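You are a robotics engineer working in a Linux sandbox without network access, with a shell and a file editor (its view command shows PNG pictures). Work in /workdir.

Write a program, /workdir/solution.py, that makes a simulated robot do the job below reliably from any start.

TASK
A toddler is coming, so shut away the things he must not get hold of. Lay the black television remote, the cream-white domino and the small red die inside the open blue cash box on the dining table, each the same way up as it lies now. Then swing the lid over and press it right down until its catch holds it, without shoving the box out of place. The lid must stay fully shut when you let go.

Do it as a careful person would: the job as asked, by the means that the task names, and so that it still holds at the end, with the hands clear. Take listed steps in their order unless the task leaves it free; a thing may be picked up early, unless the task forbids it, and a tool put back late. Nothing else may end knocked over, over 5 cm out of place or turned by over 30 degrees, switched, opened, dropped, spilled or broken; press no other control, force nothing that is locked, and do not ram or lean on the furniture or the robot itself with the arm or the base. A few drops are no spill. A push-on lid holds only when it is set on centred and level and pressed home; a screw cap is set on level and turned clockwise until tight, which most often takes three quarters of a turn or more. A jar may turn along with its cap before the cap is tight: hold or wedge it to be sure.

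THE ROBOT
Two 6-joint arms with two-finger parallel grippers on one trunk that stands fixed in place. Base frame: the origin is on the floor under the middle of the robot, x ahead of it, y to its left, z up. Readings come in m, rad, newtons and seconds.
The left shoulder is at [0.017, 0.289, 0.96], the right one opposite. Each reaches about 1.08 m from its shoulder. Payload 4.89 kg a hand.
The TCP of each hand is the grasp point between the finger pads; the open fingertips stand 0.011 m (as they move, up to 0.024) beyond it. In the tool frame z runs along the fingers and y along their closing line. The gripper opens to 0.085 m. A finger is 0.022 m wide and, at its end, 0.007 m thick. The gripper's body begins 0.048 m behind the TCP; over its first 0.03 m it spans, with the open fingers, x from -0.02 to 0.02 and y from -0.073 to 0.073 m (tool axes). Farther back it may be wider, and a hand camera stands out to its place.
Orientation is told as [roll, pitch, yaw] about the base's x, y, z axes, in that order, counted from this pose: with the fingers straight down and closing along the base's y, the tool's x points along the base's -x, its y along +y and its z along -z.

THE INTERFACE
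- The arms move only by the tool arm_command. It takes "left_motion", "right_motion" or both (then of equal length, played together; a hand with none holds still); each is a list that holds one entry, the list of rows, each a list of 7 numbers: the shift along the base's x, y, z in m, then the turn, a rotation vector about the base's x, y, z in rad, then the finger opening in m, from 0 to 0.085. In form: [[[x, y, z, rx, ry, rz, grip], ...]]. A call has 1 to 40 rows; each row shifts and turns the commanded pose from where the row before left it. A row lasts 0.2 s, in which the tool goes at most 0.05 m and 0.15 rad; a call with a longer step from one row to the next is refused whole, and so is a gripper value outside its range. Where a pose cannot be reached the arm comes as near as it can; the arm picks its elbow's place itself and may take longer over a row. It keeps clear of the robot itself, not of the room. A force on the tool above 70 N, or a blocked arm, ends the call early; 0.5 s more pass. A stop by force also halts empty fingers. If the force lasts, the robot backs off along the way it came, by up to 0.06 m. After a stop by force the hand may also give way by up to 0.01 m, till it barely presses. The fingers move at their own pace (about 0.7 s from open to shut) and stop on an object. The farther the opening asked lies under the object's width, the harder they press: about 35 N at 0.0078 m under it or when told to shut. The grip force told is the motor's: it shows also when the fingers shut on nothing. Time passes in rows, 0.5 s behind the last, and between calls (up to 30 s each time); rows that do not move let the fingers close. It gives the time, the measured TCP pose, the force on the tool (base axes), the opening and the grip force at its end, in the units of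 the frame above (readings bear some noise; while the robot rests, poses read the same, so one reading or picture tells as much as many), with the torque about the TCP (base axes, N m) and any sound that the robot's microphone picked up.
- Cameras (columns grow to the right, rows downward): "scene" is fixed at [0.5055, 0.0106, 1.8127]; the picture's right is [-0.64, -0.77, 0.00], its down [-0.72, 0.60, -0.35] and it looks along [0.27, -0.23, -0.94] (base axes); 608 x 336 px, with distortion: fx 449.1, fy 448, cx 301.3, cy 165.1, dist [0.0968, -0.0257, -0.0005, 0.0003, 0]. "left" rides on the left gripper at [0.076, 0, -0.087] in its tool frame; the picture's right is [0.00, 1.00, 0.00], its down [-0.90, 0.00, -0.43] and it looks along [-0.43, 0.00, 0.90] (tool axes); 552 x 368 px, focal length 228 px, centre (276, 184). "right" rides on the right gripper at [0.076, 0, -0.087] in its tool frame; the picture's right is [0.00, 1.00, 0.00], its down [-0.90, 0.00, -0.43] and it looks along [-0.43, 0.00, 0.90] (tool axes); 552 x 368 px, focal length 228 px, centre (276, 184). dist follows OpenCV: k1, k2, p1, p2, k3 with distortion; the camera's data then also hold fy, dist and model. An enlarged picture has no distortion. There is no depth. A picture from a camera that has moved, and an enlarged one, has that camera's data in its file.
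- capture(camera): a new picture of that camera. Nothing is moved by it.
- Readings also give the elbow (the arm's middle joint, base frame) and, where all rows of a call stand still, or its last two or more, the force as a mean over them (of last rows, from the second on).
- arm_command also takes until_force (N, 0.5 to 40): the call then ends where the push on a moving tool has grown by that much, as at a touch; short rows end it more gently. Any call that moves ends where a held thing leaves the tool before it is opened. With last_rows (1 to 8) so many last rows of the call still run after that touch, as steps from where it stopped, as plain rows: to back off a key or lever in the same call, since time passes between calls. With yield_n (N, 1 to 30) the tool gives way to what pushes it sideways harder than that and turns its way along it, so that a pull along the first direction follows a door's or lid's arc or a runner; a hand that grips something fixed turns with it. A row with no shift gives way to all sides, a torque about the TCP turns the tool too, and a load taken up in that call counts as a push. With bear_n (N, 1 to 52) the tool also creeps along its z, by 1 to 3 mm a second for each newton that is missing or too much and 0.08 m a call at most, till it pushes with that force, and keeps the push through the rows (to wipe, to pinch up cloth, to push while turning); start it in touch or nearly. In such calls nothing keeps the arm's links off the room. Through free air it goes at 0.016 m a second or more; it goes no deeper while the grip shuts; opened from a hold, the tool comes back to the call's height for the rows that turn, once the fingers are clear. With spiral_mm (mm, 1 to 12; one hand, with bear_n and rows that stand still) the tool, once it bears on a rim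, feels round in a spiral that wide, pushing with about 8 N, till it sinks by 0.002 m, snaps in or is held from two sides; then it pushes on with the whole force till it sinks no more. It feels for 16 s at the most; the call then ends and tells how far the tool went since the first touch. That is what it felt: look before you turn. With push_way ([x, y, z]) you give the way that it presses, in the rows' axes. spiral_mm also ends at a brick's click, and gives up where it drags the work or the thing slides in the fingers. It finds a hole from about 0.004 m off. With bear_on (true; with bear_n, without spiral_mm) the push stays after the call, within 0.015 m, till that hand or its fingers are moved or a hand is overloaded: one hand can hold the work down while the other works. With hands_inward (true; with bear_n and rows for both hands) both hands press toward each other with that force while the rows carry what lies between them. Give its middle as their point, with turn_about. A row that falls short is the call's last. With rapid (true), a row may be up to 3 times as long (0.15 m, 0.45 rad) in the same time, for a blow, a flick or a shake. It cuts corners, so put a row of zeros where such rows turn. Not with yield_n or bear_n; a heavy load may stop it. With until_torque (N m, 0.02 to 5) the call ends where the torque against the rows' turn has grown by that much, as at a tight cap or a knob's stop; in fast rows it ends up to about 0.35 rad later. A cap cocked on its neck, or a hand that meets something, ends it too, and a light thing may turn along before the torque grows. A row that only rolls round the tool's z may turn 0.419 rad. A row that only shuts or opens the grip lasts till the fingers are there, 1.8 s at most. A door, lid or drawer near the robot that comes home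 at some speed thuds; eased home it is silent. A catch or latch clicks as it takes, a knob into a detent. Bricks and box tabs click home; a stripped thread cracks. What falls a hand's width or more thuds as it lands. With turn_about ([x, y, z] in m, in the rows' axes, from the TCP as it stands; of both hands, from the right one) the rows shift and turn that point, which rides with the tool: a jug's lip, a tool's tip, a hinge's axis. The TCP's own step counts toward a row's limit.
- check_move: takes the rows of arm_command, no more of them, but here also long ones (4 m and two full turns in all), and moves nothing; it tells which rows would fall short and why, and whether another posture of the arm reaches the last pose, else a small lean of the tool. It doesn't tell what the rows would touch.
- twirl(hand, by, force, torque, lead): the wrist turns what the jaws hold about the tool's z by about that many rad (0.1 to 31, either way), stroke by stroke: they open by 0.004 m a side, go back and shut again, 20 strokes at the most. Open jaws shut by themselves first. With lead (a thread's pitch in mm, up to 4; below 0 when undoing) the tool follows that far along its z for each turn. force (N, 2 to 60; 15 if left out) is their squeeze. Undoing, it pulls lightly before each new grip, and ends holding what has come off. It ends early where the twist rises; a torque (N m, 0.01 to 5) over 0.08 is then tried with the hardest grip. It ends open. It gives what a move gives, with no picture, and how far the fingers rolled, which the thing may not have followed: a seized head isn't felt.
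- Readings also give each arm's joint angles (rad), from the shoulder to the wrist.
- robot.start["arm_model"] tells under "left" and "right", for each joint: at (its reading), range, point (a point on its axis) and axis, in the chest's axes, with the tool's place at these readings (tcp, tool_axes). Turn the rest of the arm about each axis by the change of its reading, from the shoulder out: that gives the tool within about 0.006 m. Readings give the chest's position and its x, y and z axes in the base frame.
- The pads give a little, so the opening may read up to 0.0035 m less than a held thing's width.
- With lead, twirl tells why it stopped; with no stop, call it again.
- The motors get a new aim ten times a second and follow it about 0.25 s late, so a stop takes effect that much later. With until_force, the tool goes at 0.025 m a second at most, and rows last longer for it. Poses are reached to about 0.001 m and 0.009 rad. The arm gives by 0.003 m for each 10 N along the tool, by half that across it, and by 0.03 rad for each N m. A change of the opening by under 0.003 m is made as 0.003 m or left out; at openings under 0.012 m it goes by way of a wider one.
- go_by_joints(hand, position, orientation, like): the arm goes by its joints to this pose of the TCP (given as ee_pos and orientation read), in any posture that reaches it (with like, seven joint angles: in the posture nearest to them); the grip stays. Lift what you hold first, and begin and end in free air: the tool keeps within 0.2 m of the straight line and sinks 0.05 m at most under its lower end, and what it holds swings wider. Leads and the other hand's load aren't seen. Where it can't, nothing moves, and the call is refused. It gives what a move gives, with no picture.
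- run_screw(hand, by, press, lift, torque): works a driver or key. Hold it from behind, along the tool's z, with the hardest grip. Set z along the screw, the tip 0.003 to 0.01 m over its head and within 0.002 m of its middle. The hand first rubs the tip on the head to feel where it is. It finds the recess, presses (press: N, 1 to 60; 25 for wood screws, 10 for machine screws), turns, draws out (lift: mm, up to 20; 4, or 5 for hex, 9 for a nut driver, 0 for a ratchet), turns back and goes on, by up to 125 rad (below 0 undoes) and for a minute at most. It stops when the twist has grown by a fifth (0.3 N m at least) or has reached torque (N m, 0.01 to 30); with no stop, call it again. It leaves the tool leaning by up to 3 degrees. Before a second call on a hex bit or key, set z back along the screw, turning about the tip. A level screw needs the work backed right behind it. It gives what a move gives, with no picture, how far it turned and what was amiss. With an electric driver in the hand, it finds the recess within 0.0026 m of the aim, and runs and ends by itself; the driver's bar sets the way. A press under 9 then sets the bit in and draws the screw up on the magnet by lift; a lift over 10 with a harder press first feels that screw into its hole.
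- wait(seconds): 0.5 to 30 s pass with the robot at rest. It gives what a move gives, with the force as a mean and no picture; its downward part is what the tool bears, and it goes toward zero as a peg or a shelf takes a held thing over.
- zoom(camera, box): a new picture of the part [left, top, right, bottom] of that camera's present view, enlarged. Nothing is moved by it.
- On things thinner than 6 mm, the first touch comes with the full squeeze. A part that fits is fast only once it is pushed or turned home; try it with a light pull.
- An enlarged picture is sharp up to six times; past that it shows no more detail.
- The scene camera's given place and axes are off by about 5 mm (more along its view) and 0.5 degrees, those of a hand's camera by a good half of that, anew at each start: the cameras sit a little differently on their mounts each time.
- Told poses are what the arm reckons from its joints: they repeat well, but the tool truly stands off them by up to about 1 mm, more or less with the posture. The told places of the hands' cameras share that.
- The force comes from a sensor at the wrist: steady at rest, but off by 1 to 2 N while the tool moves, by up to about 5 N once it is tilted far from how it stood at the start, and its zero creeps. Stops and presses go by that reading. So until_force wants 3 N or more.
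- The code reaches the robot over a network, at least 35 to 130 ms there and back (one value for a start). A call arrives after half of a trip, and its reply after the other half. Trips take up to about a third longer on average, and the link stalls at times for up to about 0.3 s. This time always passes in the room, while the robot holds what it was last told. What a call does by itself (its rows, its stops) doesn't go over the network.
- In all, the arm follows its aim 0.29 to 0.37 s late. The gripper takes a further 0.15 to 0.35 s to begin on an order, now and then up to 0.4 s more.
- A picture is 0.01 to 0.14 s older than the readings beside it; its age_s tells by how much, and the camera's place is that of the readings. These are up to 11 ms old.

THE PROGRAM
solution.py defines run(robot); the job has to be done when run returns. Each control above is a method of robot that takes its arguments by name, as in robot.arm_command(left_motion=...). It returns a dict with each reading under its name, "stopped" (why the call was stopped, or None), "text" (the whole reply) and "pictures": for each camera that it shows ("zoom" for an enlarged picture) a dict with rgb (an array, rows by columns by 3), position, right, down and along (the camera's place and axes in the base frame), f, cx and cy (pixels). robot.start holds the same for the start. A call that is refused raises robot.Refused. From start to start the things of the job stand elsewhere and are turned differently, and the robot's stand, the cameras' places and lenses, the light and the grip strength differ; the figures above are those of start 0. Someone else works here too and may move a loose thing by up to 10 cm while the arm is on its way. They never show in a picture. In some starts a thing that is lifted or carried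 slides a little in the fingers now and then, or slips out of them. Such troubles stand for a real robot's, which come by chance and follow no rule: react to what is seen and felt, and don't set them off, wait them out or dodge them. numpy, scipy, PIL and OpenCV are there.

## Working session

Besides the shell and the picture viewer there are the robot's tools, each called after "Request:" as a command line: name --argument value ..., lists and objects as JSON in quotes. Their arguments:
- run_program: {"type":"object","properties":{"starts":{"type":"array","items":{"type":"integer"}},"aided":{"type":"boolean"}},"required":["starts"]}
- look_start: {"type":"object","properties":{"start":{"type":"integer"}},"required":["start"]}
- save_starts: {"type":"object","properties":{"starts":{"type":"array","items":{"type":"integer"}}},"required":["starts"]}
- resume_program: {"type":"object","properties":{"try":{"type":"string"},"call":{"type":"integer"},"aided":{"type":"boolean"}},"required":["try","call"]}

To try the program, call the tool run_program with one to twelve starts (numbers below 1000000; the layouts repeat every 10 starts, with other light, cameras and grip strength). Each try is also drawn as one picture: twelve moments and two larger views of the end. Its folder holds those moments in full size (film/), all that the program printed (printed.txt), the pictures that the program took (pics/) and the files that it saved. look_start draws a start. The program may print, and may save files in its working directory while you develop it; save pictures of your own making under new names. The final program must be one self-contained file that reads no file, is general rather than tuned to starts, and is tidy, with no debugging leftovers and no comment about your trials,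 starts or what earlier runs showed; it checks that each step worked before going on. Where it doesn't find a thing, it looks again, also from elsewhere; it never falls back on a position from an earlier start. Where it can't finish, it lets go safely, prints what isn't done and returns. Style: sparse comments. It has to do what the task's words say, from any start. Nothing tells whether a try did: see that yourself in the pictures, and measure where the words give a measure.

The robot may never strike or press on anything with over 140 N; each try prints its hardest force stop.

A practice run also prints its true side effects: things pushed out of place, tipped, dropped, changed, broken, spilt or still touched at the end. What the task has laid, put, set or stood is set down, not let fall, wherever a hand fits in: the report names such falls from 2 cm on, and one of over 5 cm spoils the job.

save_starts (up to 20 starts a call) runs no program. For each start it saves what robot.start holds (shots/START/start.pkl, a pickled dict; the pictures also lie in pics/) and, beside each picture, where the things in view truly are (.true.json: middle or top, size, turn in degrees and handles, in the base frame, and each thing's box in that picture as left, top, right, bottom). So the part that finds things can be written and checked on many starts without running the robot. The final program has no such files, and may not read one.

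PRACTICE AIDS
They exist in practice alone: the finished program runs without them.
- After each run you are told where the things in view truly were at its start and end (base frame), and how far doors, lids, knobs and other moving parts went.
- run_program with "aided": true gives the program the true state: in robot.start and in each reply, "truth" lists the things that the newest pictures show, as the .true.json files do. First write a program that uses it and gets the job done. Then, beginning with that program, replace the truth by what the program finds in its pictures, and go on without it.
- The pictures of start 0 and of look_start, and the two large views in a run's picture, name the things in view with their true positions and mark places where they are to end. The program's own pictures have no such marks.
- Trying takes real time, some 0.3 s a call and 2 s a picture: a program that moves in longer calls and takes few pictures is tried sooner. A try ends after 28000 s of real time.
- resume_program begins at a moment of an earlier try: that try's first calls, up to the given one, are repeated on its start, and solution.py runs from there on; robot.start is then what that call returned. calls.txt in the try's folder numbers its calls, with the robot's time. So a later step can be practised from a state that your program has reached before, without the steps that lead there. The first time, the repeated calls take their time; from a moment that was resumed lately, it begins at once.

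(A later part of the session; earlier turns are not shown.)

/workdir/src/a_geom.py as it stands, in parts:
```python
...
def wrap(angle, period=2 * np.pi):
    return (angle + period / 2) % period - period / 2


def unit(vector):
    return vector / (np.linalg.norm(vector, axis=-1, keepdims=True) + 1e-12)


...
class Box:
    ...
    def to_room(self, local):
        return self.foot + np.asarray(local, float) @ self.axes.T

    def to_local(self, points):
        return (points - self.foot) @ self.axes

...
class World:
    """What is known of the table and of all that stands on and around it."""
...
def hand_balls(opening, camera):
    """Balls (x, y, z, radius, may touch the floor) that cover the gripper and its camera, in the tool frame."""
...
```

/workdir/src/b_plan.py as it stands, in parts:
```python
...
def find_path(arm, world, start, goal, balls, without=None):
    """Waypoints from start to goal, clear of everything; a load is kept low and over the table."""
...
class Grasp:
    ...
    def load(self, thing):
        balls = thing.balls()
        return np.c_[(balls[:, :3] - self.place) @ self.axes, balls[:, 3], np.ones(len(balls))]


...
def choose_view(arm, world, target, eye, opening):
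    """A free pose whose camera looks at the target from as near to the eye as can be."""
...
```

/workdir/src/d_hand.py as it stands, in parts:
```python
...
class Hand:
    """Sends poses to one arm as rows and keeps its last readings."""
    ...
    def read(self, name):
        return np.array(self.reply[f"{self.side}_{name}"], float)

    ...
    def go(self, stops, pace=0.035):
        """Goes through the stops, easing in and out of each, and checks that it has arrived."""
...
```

```bash
cd /workdir && cat src/b_plan.py
```

```text
# ---------------------------------------------------------------- planning

def shortfall(clearance, wanted):
    return np.maximum(1 - clearance / wanted, 0) ** 2


def line(start, end, step=0.015):
    count = int(np.ceil(max(np.linalg.norm((end - start)[:3]), 0.15 * np.linalg.norm((end - start)[3:])) / step))
    return np.linspace(start, end, max(count, 1) + 1)


def find_path(arm, world, start, goal, balls, without=None):
    """Waypoints from start to goal, clear of everything; a load is kept low and over the table."""
    solids, loaded = world.solids(without), without is not None
    start, goal = arm.unwound([start, goal])
    ends, end_strain = arm.judge(np.array([start, goal]), balls, solids, world.table)
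    needed, allowed = min(0.01, ends.min() - 0.002), end_strain.max() + 0.004

    def rate(vias):
        stops = [start, *vias, goal]
        legs = [line(a, b) for a, b in zip(stops, stops[1:])]
        poses = np.concatenate(legs)
        clearance, strain = arm.judge(poses, balls, solids, world.table)
        steps = np.diff(stops, axis=0)
        cost = np.linalg.norm(steps[:, :3], axis=1).sum() + 0.12 * np.linalg.norm(steps[:, 3:], axis=1).sum()
        cost += 0.1 * shortfall(clearance, 0.03).sum() + 8 * np.maximum(0.02 - clearance.min(), 0) + 30 * strain.max()
        if loaded:
            cost += 4 * poses[:, 2].max() + 30 * max(0.03 - world.inland(poses[:, :3]).min(), 0)
        good = clearance.min() >= needed and strain.max() <= allowed
        return cost + 3 * (not good), good, clearance.min()

    _, good, clearance = rate([])
    if good and clearance >= min(0.025, ends.min() - 0.002):
        return [goal]

    thirds = np.linspace(start, goal, 4)[1:3]
    outward = unit((thirds[:, :3] - arm.base) * [1, 1, 0])
    seeds = []
    for share in (0.1, 0.3):
        for rise in (0.0, 0.1, 0.15, 0.3):
            for back in (0.0, 0.08, 0.16, 0.22):
                for lean in (0.0, 0.4):
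                    vias = np.array([start + share * (goal - start), goal + share * (start - goal)])
                    vias[:, 2] = np.maximum(vias[:, 2], world.table + rise)
                    vias[:, :3] -= back * outward
                    vias[:, 3:5] += lean * np.cross(outward, UP)[:, :2]
                    seeds.append(vias)
    random = np.random.default_rng(0)
    spread = np.array([0.03, 0.03, 0.03, 0.15, 0.15, 0.4])
    pool = sorted(((rate(vias), vias) for vias in seeds), key=lambda entry: entry[0])
    for lineages, tries in ((pool[:4], 80), (None, 300)):
        results = []
        for rating, vias in lineages or pool[:1]:
            for _ in range(tries):
                other = vias + spread * random.normal(size=(2, 6)) * (random.random((2, 6)) < 0.4) * random.uniform(0.1, 1.3)
                other_rating = rate(other)
                if other_rating < rating:
                    rating, vias = other_rating, other
            results.append((rating, vias))
        pool = sorted(results, key=lambda entry: entry[0])
    (_, good, _), vias = pool[0]
    if not good:
        raise Trouble("no free path")
    return [*vias, goal]


@dataclass
class Grasp:
    """The tool's place and axes in the held thing's frame; way is the direction out, in the room."""
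    place: np.ndarray
    axes: np.ndarray
    width: float
    opening: float
    gap: float
    kind: tuple
    way: np.ndarray = None
    cost: float = 0.0

    def holding(self, foot, yaw):
        axes = about(2, yaw)
        return pose_of(foot + axes @ self.place, axes @ self.axes)

    def load(self, thing):
        balls = thing.balls()
        return np.c_[(balls[:, :3] - self.place) @ self.axes, balls[:, 3], np.ones(len(balls))]


def side_grasp(thing, quarter, tilt, slide, slack):
    """Pads flat on two opposite sides, the tool tilted about the closing line."""
    width, height = thing.size[1 - quarter % 2], thing.size[2]
    gap = min(height / 5, 0.004)
    leaning = about(1, tilt) @ DOWN
    across, back = np.meshgrid(np.linspace(-PAD_HALF, PAD_HALF, 23), np.linspace(0, 0.03, 31))
    pad = np.c_[across.ravel(), 0 * back.ravel(), tip_reach(width) - back.ravel()] @ leaning.T
    rise = gap - pad[:, 2].min()
    touch = pad[pad[:, 2] + rise < height, 0].mean()
    heading = about(2, quarter * np.pi / 2)
    return Grasp(heading @ [slide - touch, 0, rise], heading @ leaning, width, width + slack, gap, (width, tilt, slide))


def find_grasps(arm, world, thing):
    solids = world.solids(thing.name)
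    away = world.box.axes @ [0, -1.0, 0]
    grasps = []
    for quarter, tilt, slide, slack in product(
            (0, 2) if thing.long else range(4), np.radians(np.arange(-45, 46, 5)),
            (0, -0.015, 0.015, -0.03, 0.03) if thing.long else (0,), (0.018, 0.01)):
        grasp = side_grasp(thing, quarter, tilt, slide, slack)
        pose = grasp.holding(thing.foot, thing.yaw)
        backward = -axes_of(pose)[:, 2]
        ways = unit(np.array([backward + UP, UP, backward, backward + 0.5 * away]))
        poses = shifted(pose, ways[:, None] * np.linspace(0, APPROACH, 4)[:, None]).reshape(-1, 6)
        balls = np.r_[hand_balls(grasp.opening, arm.camera), grasp.load(thing)]
        clearance, strain = (values.reshape(4, 4) for values in
                             arm.judge(poses, balls, solids, world.support(thing.foot), touching=True))
        costs = 2 * shortfall(clearance, 0.025).mean(1) + 8 * shortfall(clearance.min(1), 0.02) + 0.02 * np.arange(4)
        costs[(strain.max(1) > 0) | (clearance.min(1) < 0.002)] = np.inf
        cost = costs.min() + 1.2 * tilt ** 2 + 0.04 * pose[5] ** 2 + 40 * abs(slide) + 0.7 * (slack < 0.012)
        if cost < np.inf:
            grasps.append(replace(grasp, way=ways[costs.argmin()], cost=cost))
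    return sorted(grasps, key=lambda grasp: grasp.cost)


def room_round(thing, feet, yaws, solids):
    """How far the thing would be from the nearest solid in each of these places."""
    balls = thing.balls()
    points = feet[:, None] + balls[:, :3] @ about(2, yaws).transpose(0, 2, 1)
    return np.min([(solid.distance(points) - balls[:, 3]).min(1) for solid in solids], axis=0)


def rate_spots(world, thing, spots):
    """Feet, yaws and crowding costs of spots on the box's floor, given as x, y and yaw in the box's frame."""
    box = world.box
    feet, yaws = box.to_room(np.c_[spots[:, :2], np.full(len(spots), FLOOR)]), spots[:, 2] + box.yaw
    room = room_round(thing, feet, yaws, world.solids(thing.name))
    costs = 4 * shortfall(room, 0.018) + 1000 * np.maximum(0.003 - room, 0)
    # The remote goes lengthwise toward the hinge, which leaves the others a strip along the front.
    return feet, yaws, costs + thing.long * 40 * np.maximum(spots[:, 1] + 0.01, 0)


def free_spots(world, thing):
    xs = np.arange(-0.02, 0.021, 0.005) if thing.long else np.arange(-0.1, 0.101, 0.01)
    yaws = np.radians([0, 180] if thing.long else np.arange(0, 360, 15))
    spots = np.stack(np.meshgrid(xs, np.arange(-0.06, 0.061, 0.008), yaws), axis=-1).reshape(-1, 3)
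    feet, yaws, costs = rate_spots(world, thing, spots)
    return [values[costs < 6] for values in (spots, feet, yaws, costs)]


def find_slot(arm, world, thing, grasp, free):
    """The best place in the box for this grasp, as cost and the thing as it would lie there."""
    balls, solids = hand_balls(grasp.width + RELEASE, arm.camera), world.solids(thing.name)

    def add_reach(feet, yaws, costs):
        poses = grasp.holding(feet, yaws)
        near = np.flatnonzero(arm.posture(poses)[1] + arm.posture(shifted(poses, UP * OVER_RIM))[1] == 0)
        totals = np.full(len(poses), np.inf)
        if len(near):
            clearance = arm.judge(poses[near], balls, solids, feet[0, 2], touching=True)[0]
            totals[near] = costs[near] + 6 * shortfall(clearance, 0.016) + 1000 * np.maximum(0.002 - clearance, 0)
        return totals + 0.04 * poses[:, 5] ** 2

    spots, *rating = free
    if not len(spots):
        return np.inf, None
    costs = add_reach(*rating)
    random = np.random.default_rng(0)
    for scale in (1.0, 0.6, 0.3):
        spots = np.repeat(spots[costs.argsort()[:6]], 30, axis=0)
        spots[1:] += scale * random.normal(size=spots[1:].shape) * [0.004, 0.003, 0.1 * (not thing.long)]
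        feet, yaws, costs = rate_spots(world, thing, spots)
        costs = add_reach(feet, yaws, costs)
    best = costs.argmin()
    return (costs[best], replace(thing, foot=feet[best], yaw=yaws[best])) if costs[best] < 9 else (np.inf, None)


def choose_grasp(arm, world, thing):
    """Cost and grasp that are best for both taking the thing and laying it in the box."""
    free = free_spots(world, thing)
    slot_costs, best_cost, best = {}, np.inf, None
    for grasp in find_grasps(arm, world, thing):
        if grasp.cost >= best_cost:
            break
        if grasp.kind not in slot_costs:
            slot_costs[grasp.kind] = find_slot(arm, world, thing, grasp, free)[0]
        if grasp.cost + slot_costs[grasp.kind] < best_cost:
            best_cost, best = grasp.cost + slot_costs[grasp.kind], grasp
    return best_cost, best


def fingertip_pose(point, heading, lean, flip):
    """The pose that puts the lowest edge of the shut fingertips on the point, pointing down and along the heading."""
    axes = about(2, heading) @ about(1, -lean) @ about(2, flip) @ DOWN
    tips = np.array([[x, 0, tip_reach(0)] for x in (-PAD_HALF, PAD_HALF)]) @ axes.T
    return pose_of(point - tips[tips[:, 2].argmin()], axes)


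def choose_fingertip(arm, world, points, shift, solids):
    """A free pose, or None, for bearing on one of the points from above and moving on by the shift."""
    poses = np.array([fingertip_pose(*choice) for choice in product(
        points, np.radians(np.arange(0, 360, 15)), np.radians([10, 20, 30, 40, 50]), (0, np.pi))])
    backward = unit(0.3 * UP - axes_of(poses)[:, :, 2]) * 0.05
    moves = [0 * backward + shift * k / 3 for k in range(4)] + [backward, backward + shift]
    judged = [arm.judge(shifted(poses, move), hand_balls(0, arm.camera), solids, world.table, touching=True)
              for move in moves]
    clearance, strain = np.min([j[0] for j in judged], axis=0), np.max([j[1] for j in judged], axis=0)
    costs = 5 * shortfall(clearance, 0.03) + (poses[:, 3:5] ** 2).sum(1) + 0.05 * poses[:, 5] ** 2
    costs[(strain > 0) | (clearance < 0.003)] = np.inf
    best = costs.argmin()
    return (poses[best], backward[best]) if costs[best] < np.inf else None


def choose_slide(arm, world, thing, cost_now):
    """Fingertip pose, way back and shift that draw a cramped thing into the open, or None if that gains little."""
    solids = world.solids(thing.name)
    options = []
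    for heading, distance in product(np.radians(np.arange(0, 360, 22.5)), (0.04, 0.07, 0.1)):
        shift = about(2, heading) @ [distance, 0, 0]
        feet = thing.foot + np.outer(np.linspace(0, 1, 12), shift)
        room = room_round(thing, feet, np.full(len(feet), thing.yaw), solids)
        if room.min() >= min(0.01, room[0] - 0.001) and world.inland(feet[-1]) > 0.02 + thing.size[0] / 2:
            column = feet[-1] + np.outer([0.03, 0.08, 0.14, 0.2], UP)
            space = min(0.11, *(solid.distance(column).min() for solid in solids))
            beyond = max(np.linalg.norm((feet[-1] - arm.base)[:2]) - 0.88, 0)
            options.append((0.15 * distance + beyond - space, shift))
    # On the remote the fingertip must stay off the row of keys.
    spots = [(x, y) for x in (-0.0165, 0.0165) for y in (-0.015, 0.015)] if thing.long else [(0, 0)]
    points = [thing.foot + about(2, thing.yaw) @ [x, y, thing.size[2]] for x, y in spots]
    for _, shift in sorted(options, key=lambda option: option[0])[:5]:
        if choose_grasp(arm, world, replace(thing, foot=thing.foot + shift))[0] < cost_now - 1.5:
            fingertip = choose_fingertip(arm, world, points, shift, solids)
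            if fingertip:
                return (*fingertip, shift)
    return None


def lid_swing(box, along, pitch, last_roll, flip):
    """Poses and openings that keep the lid's edge between the fingers until it is nearly down."""
    poses, openings = [], []

    def add(angle, depth, shift=(0, 0, 0)):
        roll = np.interp(angle, np.radians([15, 85]), [last_roll, 0])
        skew = roll + angle - np.pi / 2
        opening = np.clip((LID_THICK + 0.022 * abs(np.sin(skew))) / np.cos(skew) + 0.018, 0.048, WIDE)
        frame = about(0, -roll)
        edge = HINGE + about(0, angle) @ [along, LID_LENGTH, 0]
        tip = tip_reach(opening)
        deepest = tip * np.cos(pitch) + PAD_HALF * abs(np.sin(pitch))
        slack = np.interp(angle, np.radians([50, 90]), [0, 0.007])
        place = edge + frame @ [tip * np.sin(pitch), slack - opening / 2, deepest - depth] + shift
        poses.append(pose_of(box.to_room(place), box.axes @ frame @ about(1, pitch) @ about(2, flip) @ DOWN))
        openings.append(opening)

    last_depth = 0.016
    last_angle = np.arcsin((last_depth * np.cos(last_roll) + 0.007 * np.sin(last_roll) + 0.005) / LID_LENGTH)
    add(box.lid, -0.04)
    for angle in np.linspace(box.lid, last_angle, 36):
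        add(angle, np.interp(angle, [last_angle, 0.4], [last_depth, 0.022]))
    for shift in np.linspace(0.003, 0.024, 8):
        add(last_angle, last_depth, (0, shift, 0))
    add(last_angle, last_depth, (0, 0.035, 0.07))
    return np.array(poses), np.array(openings)


def choose_lid_swing(arm, world):
    box = world.box
    side = np.sign(box.to_local(arm.base)[0])
    solids = world.surroundings() + [thing.solid() for thing in world.things.values()]
    best_cost, best = np.inf, None
    for along in (0.08, 0.095):
        for pitch in np.radians([10, 20, 30, 40]):
            for last_roll in np.radians([32, 40]):
                for flip in (0, np.pi):
                    poses, openings = lid_swing(box, side * along, side * pitch, last_roll, flip)
                    clearance, strain = arm.judge(poses, hand_balls(WIDE, arm.camera), solids, world.table)
                    cost = 5 * shortfall(clearance.min(), 0.025) + pitch ** 2 - 2 * last_roll + 5 * along
                    if strain.max() == 0 and clearance.min() > 0.005 and cost < best_cost:
                        best_cost, best = cost, (poses, openings)
    if best is None:
        raise Trouble("the lid is out of reach")
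    return best


def choose_view(arm, world, target, eye, opening):
    """A free pose whose camera looks at the target from as near to the eye as can be."""
    grid = np.stack(np.meshgrid(*[np.linspace(-0.12, 0.12, 7)] * 2, [-0.04, 0, 0.04]), axis=-1).reshape(-1, 3)
    eyes = eye + grid
    along = unit(target - eyes)
    right = unit(np.cross([1.0, 0, 0], along))
    axes = np.stack([right, np.cross(along, right), along], axis=-1) @ about(0, 0.1) @ arm.camera_axes.T
    poses = pose_of(eyes - axes @ arm.camera, axes)
    clearance, strain = arm.judge(poses, hand_balls(opening, arm.camera), world.solids(), world.table)
    costs = np.linalg.norm(grid, axis=1) + ((strain > 0) | (clearance < 0.03))
    if costs.min() >= 1:
        raise Trouble("no place to look from")
    return poses[costs.argmin()]
```

```bash
cd /workdir && cat src/d_hand.py src/dev1.py; cat m2.py; cat src/t_plan.py 2>/dev/null || cat t_plan.py
```

```text
# ---------------------------------------------------------------- moving

class Hand:
    """Sends poses to one arm as rows and keeps its last readings."""

    def __init__(self, robot, side):
        self.robot, self.side = robot, side
        self.arm = Arm(robot.start, side)
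        self.reply = robot.start
        self.opening = WIDE
        self.heard = ""

    def read(self, name):
        return np.array(self.reply[f"{self.side}_{name}"], float)

    @property
    def pose(self):
        return pose_of(self.read("ee_pos"), Rotation.from_euler("xyz", self.read("orientation")).as_matrix() @ DOWN)

    @property
    def width(self):
        return float(self.read("grip_width"))

    def send(self, rows, **options):
        """Plays the rows and tells why they were stopped, if they were."""
        for first in range(0, len(rows), 40):
            motion = {f"{self.side}_motion": [np.asarray(rows[first:first + 40], float).tolist()]}
            self.reply = self.robot.arm_command(**motion, **options)
            self.heard += self.reply["text"].lower()
            if self.reply["stopped"]:
                return self.reply["stopped"]
        return None

    def rows(self, poses, openings=None):
        poses = np.array([self.pose, *poses])
        axes = axes_of(poses)
        turns = Rotation.from_matrix(axes[1:] @ axes[:-1].transpose(0, 2, 1)).as_rotvec()
        openings = np.full(len(turns), self.opening) if openings is None else openings
        return np.c_[np.diff(poses[:, :3], axis=0), turns, openings]

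    def go(self, stops, pace=0.035):
        """Goes through the stops, easing in and out of each, and checks that it has arrived."""
        poses, (start, *stops) = [], self.arm.unwound([self.pose, *stops])
        for stop in stops:
            change = stop - start
            count = int(np.ceil(1.5 * max(np.linalg.norm(change[:3]) / pace, np.abs(change[3:]).sum() / 0.14))) + 1
            share = np.linspace(0, 1, count + 1)[1:, None]
            poses.extend(start + change * share ** 2 * (3 - 2 * share))
            start = stop
        stopped = self.send(self.rows(poses))
        if stopped:
            raise Trouble(stopped)
        miss = self.pose - stops[-1]
        if np.linalg.norm(miss[:3]) > 0.008 or np.linalg.norm(wrap(miss[3:])) > 0.06:
            raise Trouble("the arm fell short of its aim")

    def feel(self, goal, force, step=0.002):
        """Creeps toward the goal and tells whether something was touched."""
        stopped = self.send(self.rows(line(*self.arm.unwound([self.pose, goal]), step)[1:]), until_force=force)
        if stopped and "as much as was asked" not in stopped:
            raise Trouble(stopped)
        return bool(stopped)

    def nudge(self, shift):
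        self.send([[*shift, 0, 0, 0, self.opening]])

    def grip(self, opening):
        self.opening = float(np.clip(opening, 0, WIDE))
        self.send([[0, 0, 0, 0, 0, 0, self.opening]] * 3)

    def picture(self, box=None, camera=None):
        camera = camera or self.side
        if box is None:
            return self.robot.capture(camera=camera)["pictures"][camera]
        return self.robot.zoom(camera=camera, box=[int(v) for v in box])["pictures"]["zoom"]

import pickle, time
NAMES={'television remote':'remote','domino':'domino','dice':'die'}
LOG=[]
TEXTS=[]
class Spy:
    def __init__(s,r): s.r=r; s.start=r.start; s.Refused=r.Refused
    def __getattr__(s,n):
        f=getattr(s.r,n)
        def g(**k):
            x=f(**k); TEXTS.append('### %d %s\n%s'%(len(TEXTS)+1,n,x['text'])); return x
        return g
def run(robot):
    try: run2(Spy(robot))
    finally:
        for t in TEXTS:
            for l in t.split('\n'):
                if 'leant' in l or 'heard' in l: print(t.split('\n')[0],l)
        pickle.dump(LOG,open('log.pkl','wb')); open('texts.txt','w').write('\n'.join(TEXTS))
def run2(robot):
    hand=Hand(robot,'right'); other=Hand(robot,'left'); arm=Arm(robot.start,'right')
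    T={}
    def learn(tr):
        for t in tr: T[t['name']+('_top' if 'top' in t else '')]=t
    learn(robot.start['truth'])
    b=T.get('cash box_top') or T['cash box']; c=b.get('top') or b['centre']
    box=Box(np.array([c[0],c[1],0.79]),wrap(np.radians(b['yaw']-180)))
    world=World(box); world.edge=(np.array([1.,0,0]),c[0]-0.22); world.bowl=box.foot+[.23,-.23,0]
    def upd():
        for n,m in NAMES.items():
            if n in T: t=T[n]; world.things[m]=Thing(m,np.array([*t['centre'][:2],t['foot_top_z'][0]]),np.radians(t['yaw']),SIZES[m])
    def snap(tag,boxpx=None,cam='right'):
        r=robot.zoom(camera=cam,box=boxpx) if boxpx else robot.capture(camera=cam)
        p=r['pictures']['zoom' if boxpx else cam]; learn(r['truth'])
        LOG.append(dict(tag=tag,pic=p,truth=dict(T),seen=[t['name'] for t in r['truth']],pose=hand.pose,width=hand.width)); return p
    def zoomat(tag,p,pt,half):
        d=pt-p['position']; z=d@p['along']; u=p['cx']+p['f']*(d@p['right'])/z; v=p['cy']+p['f']*(d@p['down'])/z
        h=int(np.clip(half*p['f']/z,31,184)); w=int(h*1.5); u=int(np.clip(u,w,552-w)); v=int(np.clip(v,h,368-h))
        return snap(tag,[u-w,v-h,u+w,v+h])
    upd()
    for c_,p in robot.start['pictures'].items(): LOG.append(dict(tag='start_'+c_,pic=p,truth=dict(T),seen=[],pose=hand.pose,width=hand.width))
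    def travel(goal,load=None,name=None):
        balls=hand_balls(hand.opening,arm.camera)
        if load is not None: balls=np.r_[balls,load]
        t=time.process_time(); path=find_path(arm,world,hand.pose,goal,balls,name); start=arm.unwound(hand.pose)
        ps=np.concatenate([line(a,b) for a,b in zip([start]+path,path)]); cl,st=arm.judge(ps,balls,world.solids(name),world.table)
        if 0: print('  path',len(path),'t %.1f'%(time.process_time()-t),'clear %.3f strain %.3f maxz %.3f minx %.3f'%(cl.min(),st.max(),ps[:,2].max(),ps[:,0].min()))
        hand.go(path)
    def inhand(name,g,thing):
        t=T[[k for k,v in NAMES.items() if v==name][0]]; P=hand.pose; loc=(np.array(t['centre'])-P[:3])@axes_of(P); exp=(UP*thing.size[2]/2-g.place)@g.axes
        print('  INHAND',name,((loc-exp)*1000).round(1),'tilt',t.get('tilt'))
    other.go([np.array([0.42,0.5,1.22,0,0,0])]); 
    def look_box(tag):
        travel(choose_view(arm,world,box.to_room([0,0,0.02]),box.to_room([-0.13,0.02,0.33]),hand.opening)); p=snap(tag); zoomat(tag+'_z',p,box.to_room([0,0,0.02]),0.14)
    def look_back(tag):
        travel(choose_view(arm,world,box.to_room([-0.03,-0.27,0]),box.to_room([-0.17,-0.3,0.34]),hand.opening)); p=snap(tag); zoomat(tag+'_z',p,box.to_room([-0.05,-0.28,0.0]),0.19); upd(); return p
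    look_box('box'); p=look_back('back')
    for n in SIZES: zoomat('far_'+n,p,world.things[n].foot,0.04+SIZES[n][0]/2)
    for name in SIZES:
      for attempt in range(4):
       try:
        thing=world.things[name]; t=time.process_time()
        c0,g=choose_grasp(arm,world,thing)
        if c0>4.2:
            sl=choose_slide(arm,world,thing,c0)
            if sl:
                pose,back,shift=sl; hand.opening=0; travel(shifted(pose,back)); p=snap('slide_'+name); zoomat('slide_'+name+'_z',p,thing.foot,0.03+SIZES[name][0]/2); upd()
                if np.linalg.norm(world.things[name].foot-thing.foot)>0.004: print('  MOVED',world.things[name].foot,hand.reply['clock']); continue
                hand.go([shifted(pose,UP*0.008)],0.02); hand.feel(shifted(pose,-UP*.004),3,0.001); n=int(np.linalg.norm(shift)/0.005)
                hand.send([[*(shift/n),0,0,0,0]]*n,bear_n=4,push_way=[0,0,-1]); hand.go([shifted(hand.pose,back)]); snap('slid_'+name); upd(); print('  slid',shift,world.things[name].foot-thing.foot); continue
        pose=g.holding(thing.foot,thing.yaw)
        print(name,'at',thing.foot,'grasp',pose.round(2),'w',g.width,g.opening,'cost %.2f'%g.cost,'t %.1f'%(time.process_time()-t))
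        hand.opening=g.opening
        travel(shifted(pose,g.way*0.08))
        p=snap('pre_'+name); zoomat('pre_'+name+'_z',p,thing.foot,0.03+SIZES[name][0]/2); upd(); new=world.things[name]
        if np.linalg.norm(new.foot-thing.foot)>0.004: print('  MOVED',new.foot,hand.reply['clock']); continue
        hand.go([shifted(pose,g.way*0.028)],0.02); p=snap('hover_'+name); upd()
        if np.linalg.norm(world.things[name].foot-thing.foot)>0.004: print('  MOVED late',world.things[name].foot,hand.reply['clock']); hand.go([shifted(pose,g.way*0.08)]); look_back('back_m'); continue
        hit=hand.feel(shifted(pose,UP*0.002),5,0.004) or hand.feel(shifted(pose,-UP*(g.gap+0.005)),4,0.001)
        print('  touch',hit,(hand.pose-pose).round(4),hand.read('ft_force'),'expected',-g.gap-(tip_reach(g.width)-tip_reach(g.opening)))
        up=g.gap+tip_reach(g.width)-tip_reach(g.opening)
        hand.go([shifted(hand.pose,UP*up)]); print('  up',(hand.pose-pose).round(4),hand.read('ft_force'))
        hand.grip(g.width-0.012); print('  width',hand.width,hand.read('grasp_force'),hand.read('ft_force'))
        if abs(hand.width-g.width)>0.004: raise Trouble('missed')
        snap('gripped_'+name)
        hand.go([shifted(pose,g.way*0.06)],0.02); print('  lifted',hand.width,hand.read('ft_force'),hand.reply['clock'])
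        snap('held_'+name); inhand(name,g,thing)
        cost,slot=find_slot(arm,world,thing,g,free_spots(world,thing)); goal=g.holding(slot.foot,slot.yaw)
        print('  slot',box.to_local(slot.foot).round(3),goal.round(2),'cost %.2f'%cost)
        travel(shifted(goal,UP*(RIM+0.02)),g.load(thing),name)
        snap('over_'+name); print('  over',hand.width,hand.reply['clock']); inhand(name,g,thing)
        hand.go([shifted(goal,UP*0.02)],0.015)
        hit=hand.feel(shifted(goal,UP*0.004),4,0.003) or hand.feel(shifted(goal,-UP*0.008),3,0.001)
        print('  set',hit,(hand.pose-goal).round(4),hand.read('ft_force'))
        hand.nudge(UP*0.001); hand.grip(g.width+0.008); print('  open',hand.width,hand.read('ft_force'))
        hand.go([shifted(goal,UP*0.08)],0.02); p=snap('laid_'+name); upd(); 
        print('  laid off by',(world.things[name].foot-slot.foot).round(4),np.degrees(wrap(world.things[name].yaw-slot.yaw)).round())
        break
       except Trouble as e:
        print('  TROUBLE',e,hand.width,hand.reply['clock'],hand.pose.round(3),); snap('trouble'); snap('trouble_s',cam='scene'); hand.grip(hand.width+0.01); hand.go([shifted(hand.pose,UP*0.04)]); hand.grip(WIDE); look_box('box_t'); look_back('back_t'); print('  now',T[[k for k,v in NAMES.items() if v==name][0]])
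    hand.opening=WIDE; look_box('full')
    poses,ops=choose_lid_swing(arm,world); print('lid',poses[0].round(2),poses[-2].round(2),ops.round(3)[::5])
    hand.opening=ops[0]; travel(poses[0]); print(hand.feel(poses[1],5,0.005))
    print(hand.send(hand.rows(poses[2:-1],ops[2:-1])),hand.reply.get('heard'))
    hand.opening=ops[-1]; hand.go([poses[-1]]); box.lid=0.05
    hand.grip(0); pose,_=choose_fingertip(arm,world,[box.to_room([-0.01,0.062,HINGE[2]+LID_THICK])],0*UP,world.surroundings()); print('press',pose.round(3))
    travel(shifted(pose,UP*0.04)); snap('ajar'); print('  lid',T['cash box lid']['now'])
    print(hand.feel(shifted(pose,-UP*0.01),3,0.002),hand.pose[2]-pose[2])
    hand.send([[0,0,-0.001,0,0,0,0]]*15); print(hand.read('ft_force'),hand.reply.get('heard'))
    hand.send([[0,0,0.01,0,0,0,0]]*7); hand.opening=WIDE; look_box('shut'); print(T['cash box lid']['now'],hand.reply['clock'])
import pickle,cv2,numpy as np,glob,sys,re
def montage(ims,n,path,scale=1.0):
    ims=[cv2.resize(i,None,fx=scale,fy=scale,interpolation=cv2.INTER_AREA) if scale!=1 else i for i in ims]
    while len(ims)%n: ims.append(ims[0]*0)
    cv2.imwrite(path,np.vstack([np.hstack(ims[i:i+n]) for i in range(0,len(ims),n)]))
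if __name__=='__main__':
    ims=[]
    for d in sorted(glob.glob(sys.argv[1])):
        for e in pickle.load(open(d+'/log.pkl','rb')):
            if re.fullmatch(sys.argv[2],e['tag']):
                im=cv2.resize(e['pic']['rgb'][...,::-1].copy(),(552,368)); cv2.putText(im,f"{d.split('start')[1]} {e['tag']}",(5,20),0,0.7,(0,255,0),2); ims.append(im)
    montage(ims,int(sys.argv[3]),'v/a.png',float(sys.argv[4]))
import os; os.environ['OPENBLAS_NUM_THREADS']='1'
import sys,pickle,json,time,numpy as np
exec(open('src/a_geom.py').read()+open('src/b_plan.py').read())
NAMES={'television remote':'remote','domino':'domino','dice':'die'}
np.set_printoptions(suppress=True,linewidth=160)
for s in range(int(sys.argv[1]),10,2):
    st=pickle.load(open(f'shots/{s}/start.pkl','rb')); T={t['name']:t for t in json.load(open(f'shots/{s}/pics/000_scene.true.json'))['things']}
    arm=Arm(st,'right')
    c=T['cash box']['top']; box=Box(np.array([c[0],c[1],.79]),0.); world=World(box); world.edge=(np.array([1.,0,0]),c[0]-0.22); world.bowl=box.foot+[.23,-.23,0]
    for n,m in NAMES.items(): t=T[n]; world.things[m]=Thing(m,np.array([*t['centre'][:2],.79]),np.radians(t['yaw']),SIZES[m])
    for n in SIZES:
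        th=world.things[n]; t=time.time(); c0,g=choose_grasp(arm,world,th)
        if c0>4.2:
            sl=choose_slide(arm,world,th,c0)
            if sl: th=world.things[n]=replace(th,foot=th.foot+sl[2]); print('   slide',round(c0,1),sl[2].round(3),np.degrees(sl[0][3:]).round(),arm.judge(sl[0][None],hand_balls(0,arm.camera),world.solids(n),.79,True)[0]); c0,g=choose_grasp(arm,world,th)
        t1=time.time()-t
        if g is None: print(s,n,'NONE'); continue
        pose=g.holding(th.foot,th.yaw); cost,slot=find_slot(arm,world,th,g,free_spots(world,th)); goal=g.holding(slot.foot,slot.yaw)
        c1=arm.judge(pose[None],hand_balls(g.opening,arm.camera),world.solids(n),.79,True)[0][0]; c2=arm.judge(goal[None],np.r_[hand_balls(g.width+.008,arm.camera),g.load(th)],world.solids(n),.794,True)[0][0]
        balls=np.r_[hand_balls(g.width,arm.camera),g.load(th)]; a=arm.unwound(shifted(pose,g.way*.06)); t=time.time()
        path=find_path(arm,world,a,shifted(goal,UP*(RIM+.02)),balls,n)
        ps=np.concatenate([line(a,b) for a,b in zip([a]+path,path)]); cl,sr=arm.judge(ps,balls,world.solids(n),world.table)
        print(s,n,'w%.3f o%.3f cost %.1f %.1f sl%.3f'%(g.width,g.opening,g.cost,c0,g.kind[2]),np.degrees(pose[3:]).round(),'c%.3f'%c1,'slot',box.to_local(slot.foot)[:2].round(3),np.degrees(goal[3:]).round(),'c%.3f r%.3f'%(c2,room_round(th,slot.foot[None],np.array([slot.yaw]),world.solids(n))[0]),'| path c%.3f s%.3f z%.3f x%.3f'%(cl.min(),sr.max(),ps[:,2].max(),ps[:,0].min()),'t %.1f %.1f'%(t1,time.time()-t))
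        world.things[n]=slot
    poses,ops=choose_lid_swing(arm,world); print('  lid',poses[1].round(2),poses[-2].round(2))
```

```bash
cd /workdir && python m2.py 'runs/009_start2[6-9]*' 'box|back|back_z' 3 1.0 && python - <<'E'
import pickle
L=pickle.load(open('runs/009_start26/log.pkl','rb'))
for e in L[:8]:
    p=e['pic']; print(e['tag'],{k:(v if not hasattr(v,'shape') or v.size<10 else v.shape) for k,v in p.items()})
print(L[5]['truth'])
E
```

```text
start_scene {'position': array([ 0.0252, -0.7623,  1.2344]), 'right': array([ 0.6294, -0.7771,  0.    ]), 'down': array([-0.2128, -0.1724, -0.9618]), 'along': array([ 0.7474,  0.6053, -0.2739]), 'f': 449.1, 'cx': 301.3, 'cy': 165.1, 'fy': 448.0, 'dist': array([ 0.0968, -0.0257, -0.0005,  0.0003,  0.    ]), 'model': 'radial', 'age_s': 0.025, 'rgb': (336, 608, 3)}
start_right {'position': array([ 0.4781, -0.3737,  1.3022]), 'right': array([-0.0031,  1.    , -0.0027]), 'down': array([0.9024, 0.0039, 0.431 ]), 'along': array([ 0.431 , -0.0011, -0.9024]), 'f': 228.2, 'cx': 276.0, 'cy': 184.0, 'age_s': 0.027, 'rgb': (368, 552, 3)}
start_left {'position': array([0.3876, 0.1021, 1.2771]), 'right': array([-1.5e-03,  1.0e+00, -3.0e-04]), 'down': array([0.9031, 0.0015, 0.4294]), 'along': array([ 4.294e-01,  4.000e-04, -9.031e-01]), 'f': 228.2, 'cx': 276.0, 'cy': 184.0, 'age_s': 0.036, 'rgb': (368, 552, 3)}
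box {'position': array([ 0.7599, -0.1096,  1.1197]), 'right': array([-0.0025,  0.9979, -0.064 ]), 'down': array([0.9204, 0.0273, 0.3902]), 'along': array([ 0.3911, -0.058 , -0.9185]), 'f': 228.2, 'cx': 276.0, 'cy': 184.0, 'age_s': 0.041, 'rgb': (368, 552, 3)}
box_z {'position': array([ 0.76  , -0.1096,  1.1196]), 'right': array([-0.0024,  0.9979, -0.0639]), 'down': array([0.9203, 0.0272, 0.3902]), 'along': array([ 0.3911, -0.0579, -0.9185]), 'f': 466.5, 'cx': 278.0, 'cy': 139.0, 'age_s': 0.044, 'rgb': (368, 552, 3)}
back {'position': array([ 0.7601, -0.4304,  1.1303]), 'right': array([9.00e-04, 9.96e-01, 8.98e-02]), 'down': array([ 0.9573, -0.0267,  0.2878]), 'along': array([ 0.289 ,  0.0858, -0.9534]), 'f': 228.2, 'cx': 276.0, 'cy': 184.0, 'age_s': 0.019, 'rgb': (368, 552, 3)}
back_z {'position': array([ 0.7601, -0.4303,  1.1302]), 'right': array([9.00e-04, 9.96e-01, 8.97e-02]), 'down': array([ 0.9573, -0.0267,  0.2878]), 'along': array([ 0.289 ,  0.0856, -0.9535]), 'f': 349.9, 'cx': 286.7, 'cy': 168.7, 'age_s': 0.023, 'rgb': (368, 552, 3)}
far_remote {'position': array([ 0.7601, -0.4303,  1.1302]), 'right': array([9.00e-04, 9.96e-01, 8.95e-02]), 'down': array([ 0.9573, -0.0267,  0.2878]), 'along': array([ 0.289 ,  0.0855, -0.9535]), 'f': 499.9, 'cx': 484.1, 'cy': 151.1, 'age_s': 0.036, 'rgb': (368, 552, 3)}
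{'television remote': {'name': 'television remote', 'centre': [0.884, -0.546, 0.799], 'size': [0.18, 0.046, 0.018], 'yaw': 176.0, 'tilt': 0, 'foot_top_z': [0.79, 0.808]}, 'cash box_top': {'name': 'cash box', 'top': [0.93, -0.13, 0.794], 'size': [0.229, 0.147], 'yaw': 180.0}, 'domino': {'name': 'domino', 'centre': [0.793, -0.454, 0.794], 'size': [0.048, 0.024, 0.009], 'yaw': -86.0, 'tilt': 0, 'foot_top_z': [0.79, 0.799]}, 'dice': {'name': 'dice', 'centre': [0.887, -0.303, 0.798], 'size': [0.016, 0.016, 0.016], 'yaw': -112.0, 'tilt': 0, 'foot_top_z': [0.79, 0.806]}, 'cash box lid': {'name': 'cash box lid', 'centre': [0.93, -0.26, 0.924], 'handles': [[0.93, -0.267, 1.01]], 'moves': 'turns', 'axis': [1.0, 0.0, 0.0], 'pivot': [0.93, -0.216, 0.844], 'now': 105.0, 'shut_open': [0.0, 105.0]}, 'cash box': {'name': 'cash box', 'centre': [0.93, -0.13, 0.816], 'size': [0.25, 0.168, 0.053], 'yaw': 180.0, 'tilt': 0, 'foot_top_z': [0.79, 0.843]}, 'glass bowl': {'name': 'glass bowl', 'centre': [1.16, -0.36, 0.874], 'size': [0.252, 0.246, 0.168], 'yaw': 180.0, 'tilt': 0, 'foot_top_z': [0.79, 0.958]}, 'television remote power key': {'name': 'television remote power key', 'centre': [0.816, -0.541, 0.81], 'handles': [[0.816, -0.541, 0.811]], 'moves': 'slides', 'axis': [0.0, 0.0, -1.0], 'now': -0.0, 'shut_open': [0.0, 0.002]}, 'television remote channel up key': {'name': 'television remote channel up key', 'centre': [0.849, -0.544, 0.81], 'handles': [[0.849, -0.544, 0.811]], 'moves': 'slides', 'axis': [0.0, 0.0, -1.0], 'now': -0.0, 'shut_open': [0.0, 0.002]}, 'television remote channel down key': {'name': 'television remote channel down key', 'centre': [0.882, -0.546, 0.81], 'handles': [[0.882, -0.546, 0.811]], 'moves': 'slides', 'axis': [0.0, 0.0, -1.0], 'now': -0.0, 'shut_open': [0.0, 0.002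]}, 'television remote volume key': {'name': 'television remote volume key', 'centre': [0.915, -0.549, 0.81], 'handles': [[0.915, -0.549, 0.811]], 'moves': 'slides', 'axis': [0.0, 0.0, -1.0], 'now': -0.0, 'shut_open': [0.0, 0.002]}}
```

View /workdir/v/a.png

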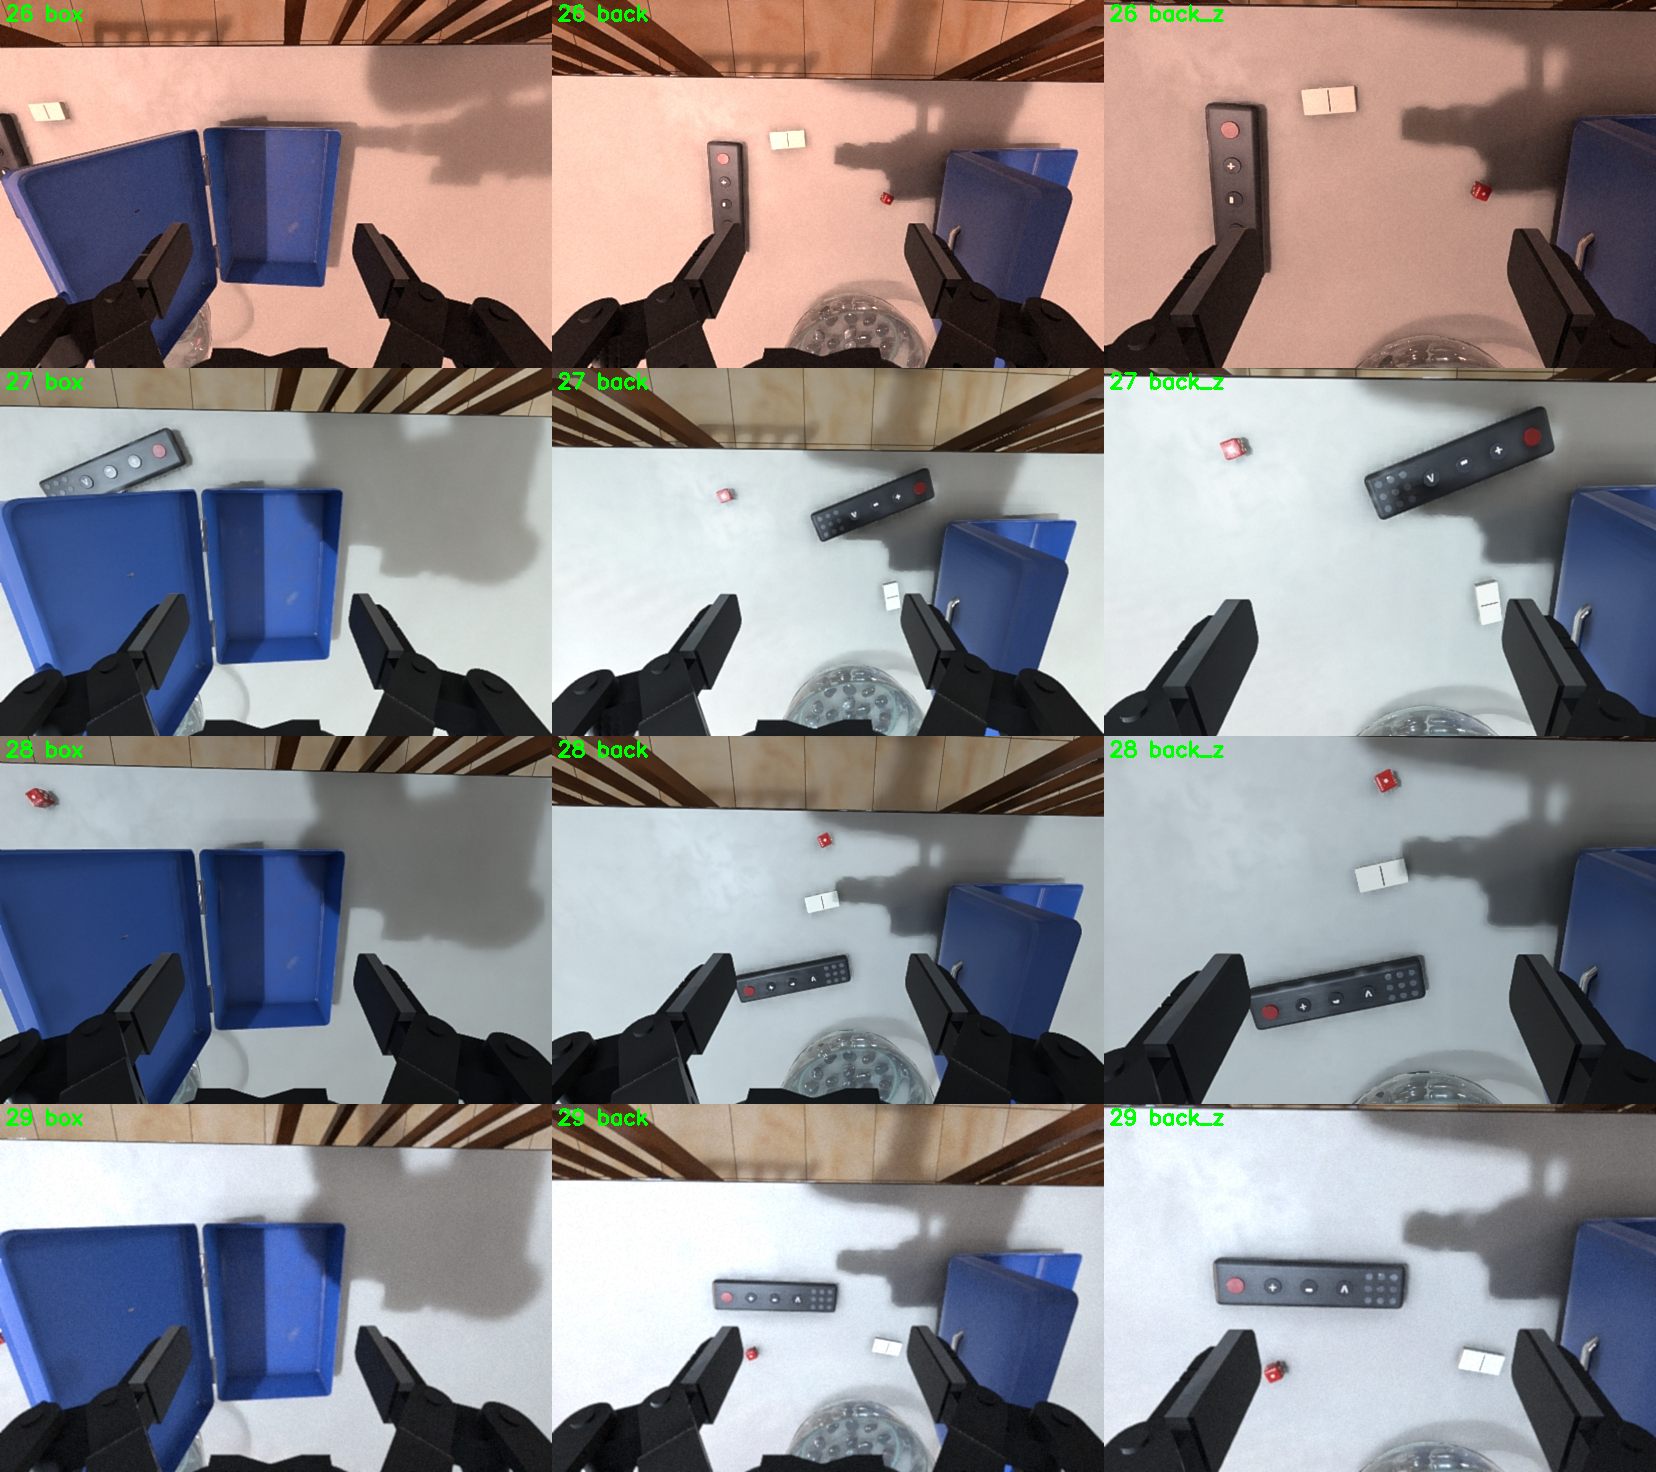

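```bash
cd /workdir && python - <<'E'
import re
s=open('src/b_plan.py').read()
s=s.replace("right = unit(np.cross([1.0, 0, 0], along))","right = unit(np.cross((target - eye) * [1, 1, 0], along))")
open('src/b_plan.py','w').write(s)
E
cat > src/dev2.py <<'E'

import pickle
LOG=[]
def run(robot):
    try: run2(robot)
    finally: pickle.dump(LOG,open('log.pkl','wb'))
VIEWS={'A':((-0.26,-0.1,0.5),(0.02,-0.1,0)),'E':((-0.1,0.2,0.36),(-0.02,-0.03,0.04)),'B':((-0.13,0.02,0.33),(0,0.02,0.02)),
 'C':((-0.2,-0.3,0.38),(0.04,-0.28,0)),'D':((-0.08,-0.44,0.33),(0,-0.2,0.02)),'F':((-0.05,-0.25,0.46),(0.22,-0.25,0.0))}
def run2(robot):
    hand=Hand(robot,'right'); other=Hand(robot,'left'); arm=hand.arm
    T={}
    def learn(tr):
        for t in tr: T[t['name']+('_top' if 'top' in t else '')]=t
    learn(robot.start['truth'])
    b=T.get('cash box_top') or T['cash box']; c=b.get('top') or b['centre']
    box=Box(np.array([c[0],c[1],0.79]),wrap(np.radians(b['yaw']-180)))
    world=World(box); world.edge=(np.array([1.,0,0]),c[0]-0.22); world.bowl=box.foot+[.23,-.23,0]
    def snap(tag,boxpx=None,cam='right'):
        r=robot.zoom(camera=cam,box=boxpx) if boxpx else robot.capture(camera=cam)
        p=r['pictures']['zoom' if boxpx else cam]; learn(r['truth'])
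        LOG.append(dict(tag=tag,pic=p,truth=dict(T),seen=[t['name'] for t in r['truth']],pose=hand.pose,width=hand.width)); return p
    for c_,p in robot.start['pictures'].items(): LOG.append(dict(tag='start_'+c_,pic=p,truth=dict(T),seen=[],pose=(other if c_=='left' else hand).pose,width=hand.width))
    other.go([np.array([0.42,0.5,1.22,0,0,0])])
    for k,(eye,target) in VIEWS.items():
        try:
            goal=choose_view(arm,world,box.to_room(target),box.to_room(eye),hand.opening)
            hand.go(find_path(arm,world,hand.pose,goal,hand_balls(hand.opening,arm.camera))); p=snap(k)
            if np.linalg.norm(box.to_local(p['position'])-eye)>0.01: print(k,(box.to_local(p['position'])-eye).round(2))
        except Trouble as e: print(k,e)
    snap('scene',cam='scene')
    print(hand.reply['clock'])
E
cat src/a_geom.py src/b_plan.py src/d_hand.py src/dev2.py > solution.py
```

```text
(no output)
```

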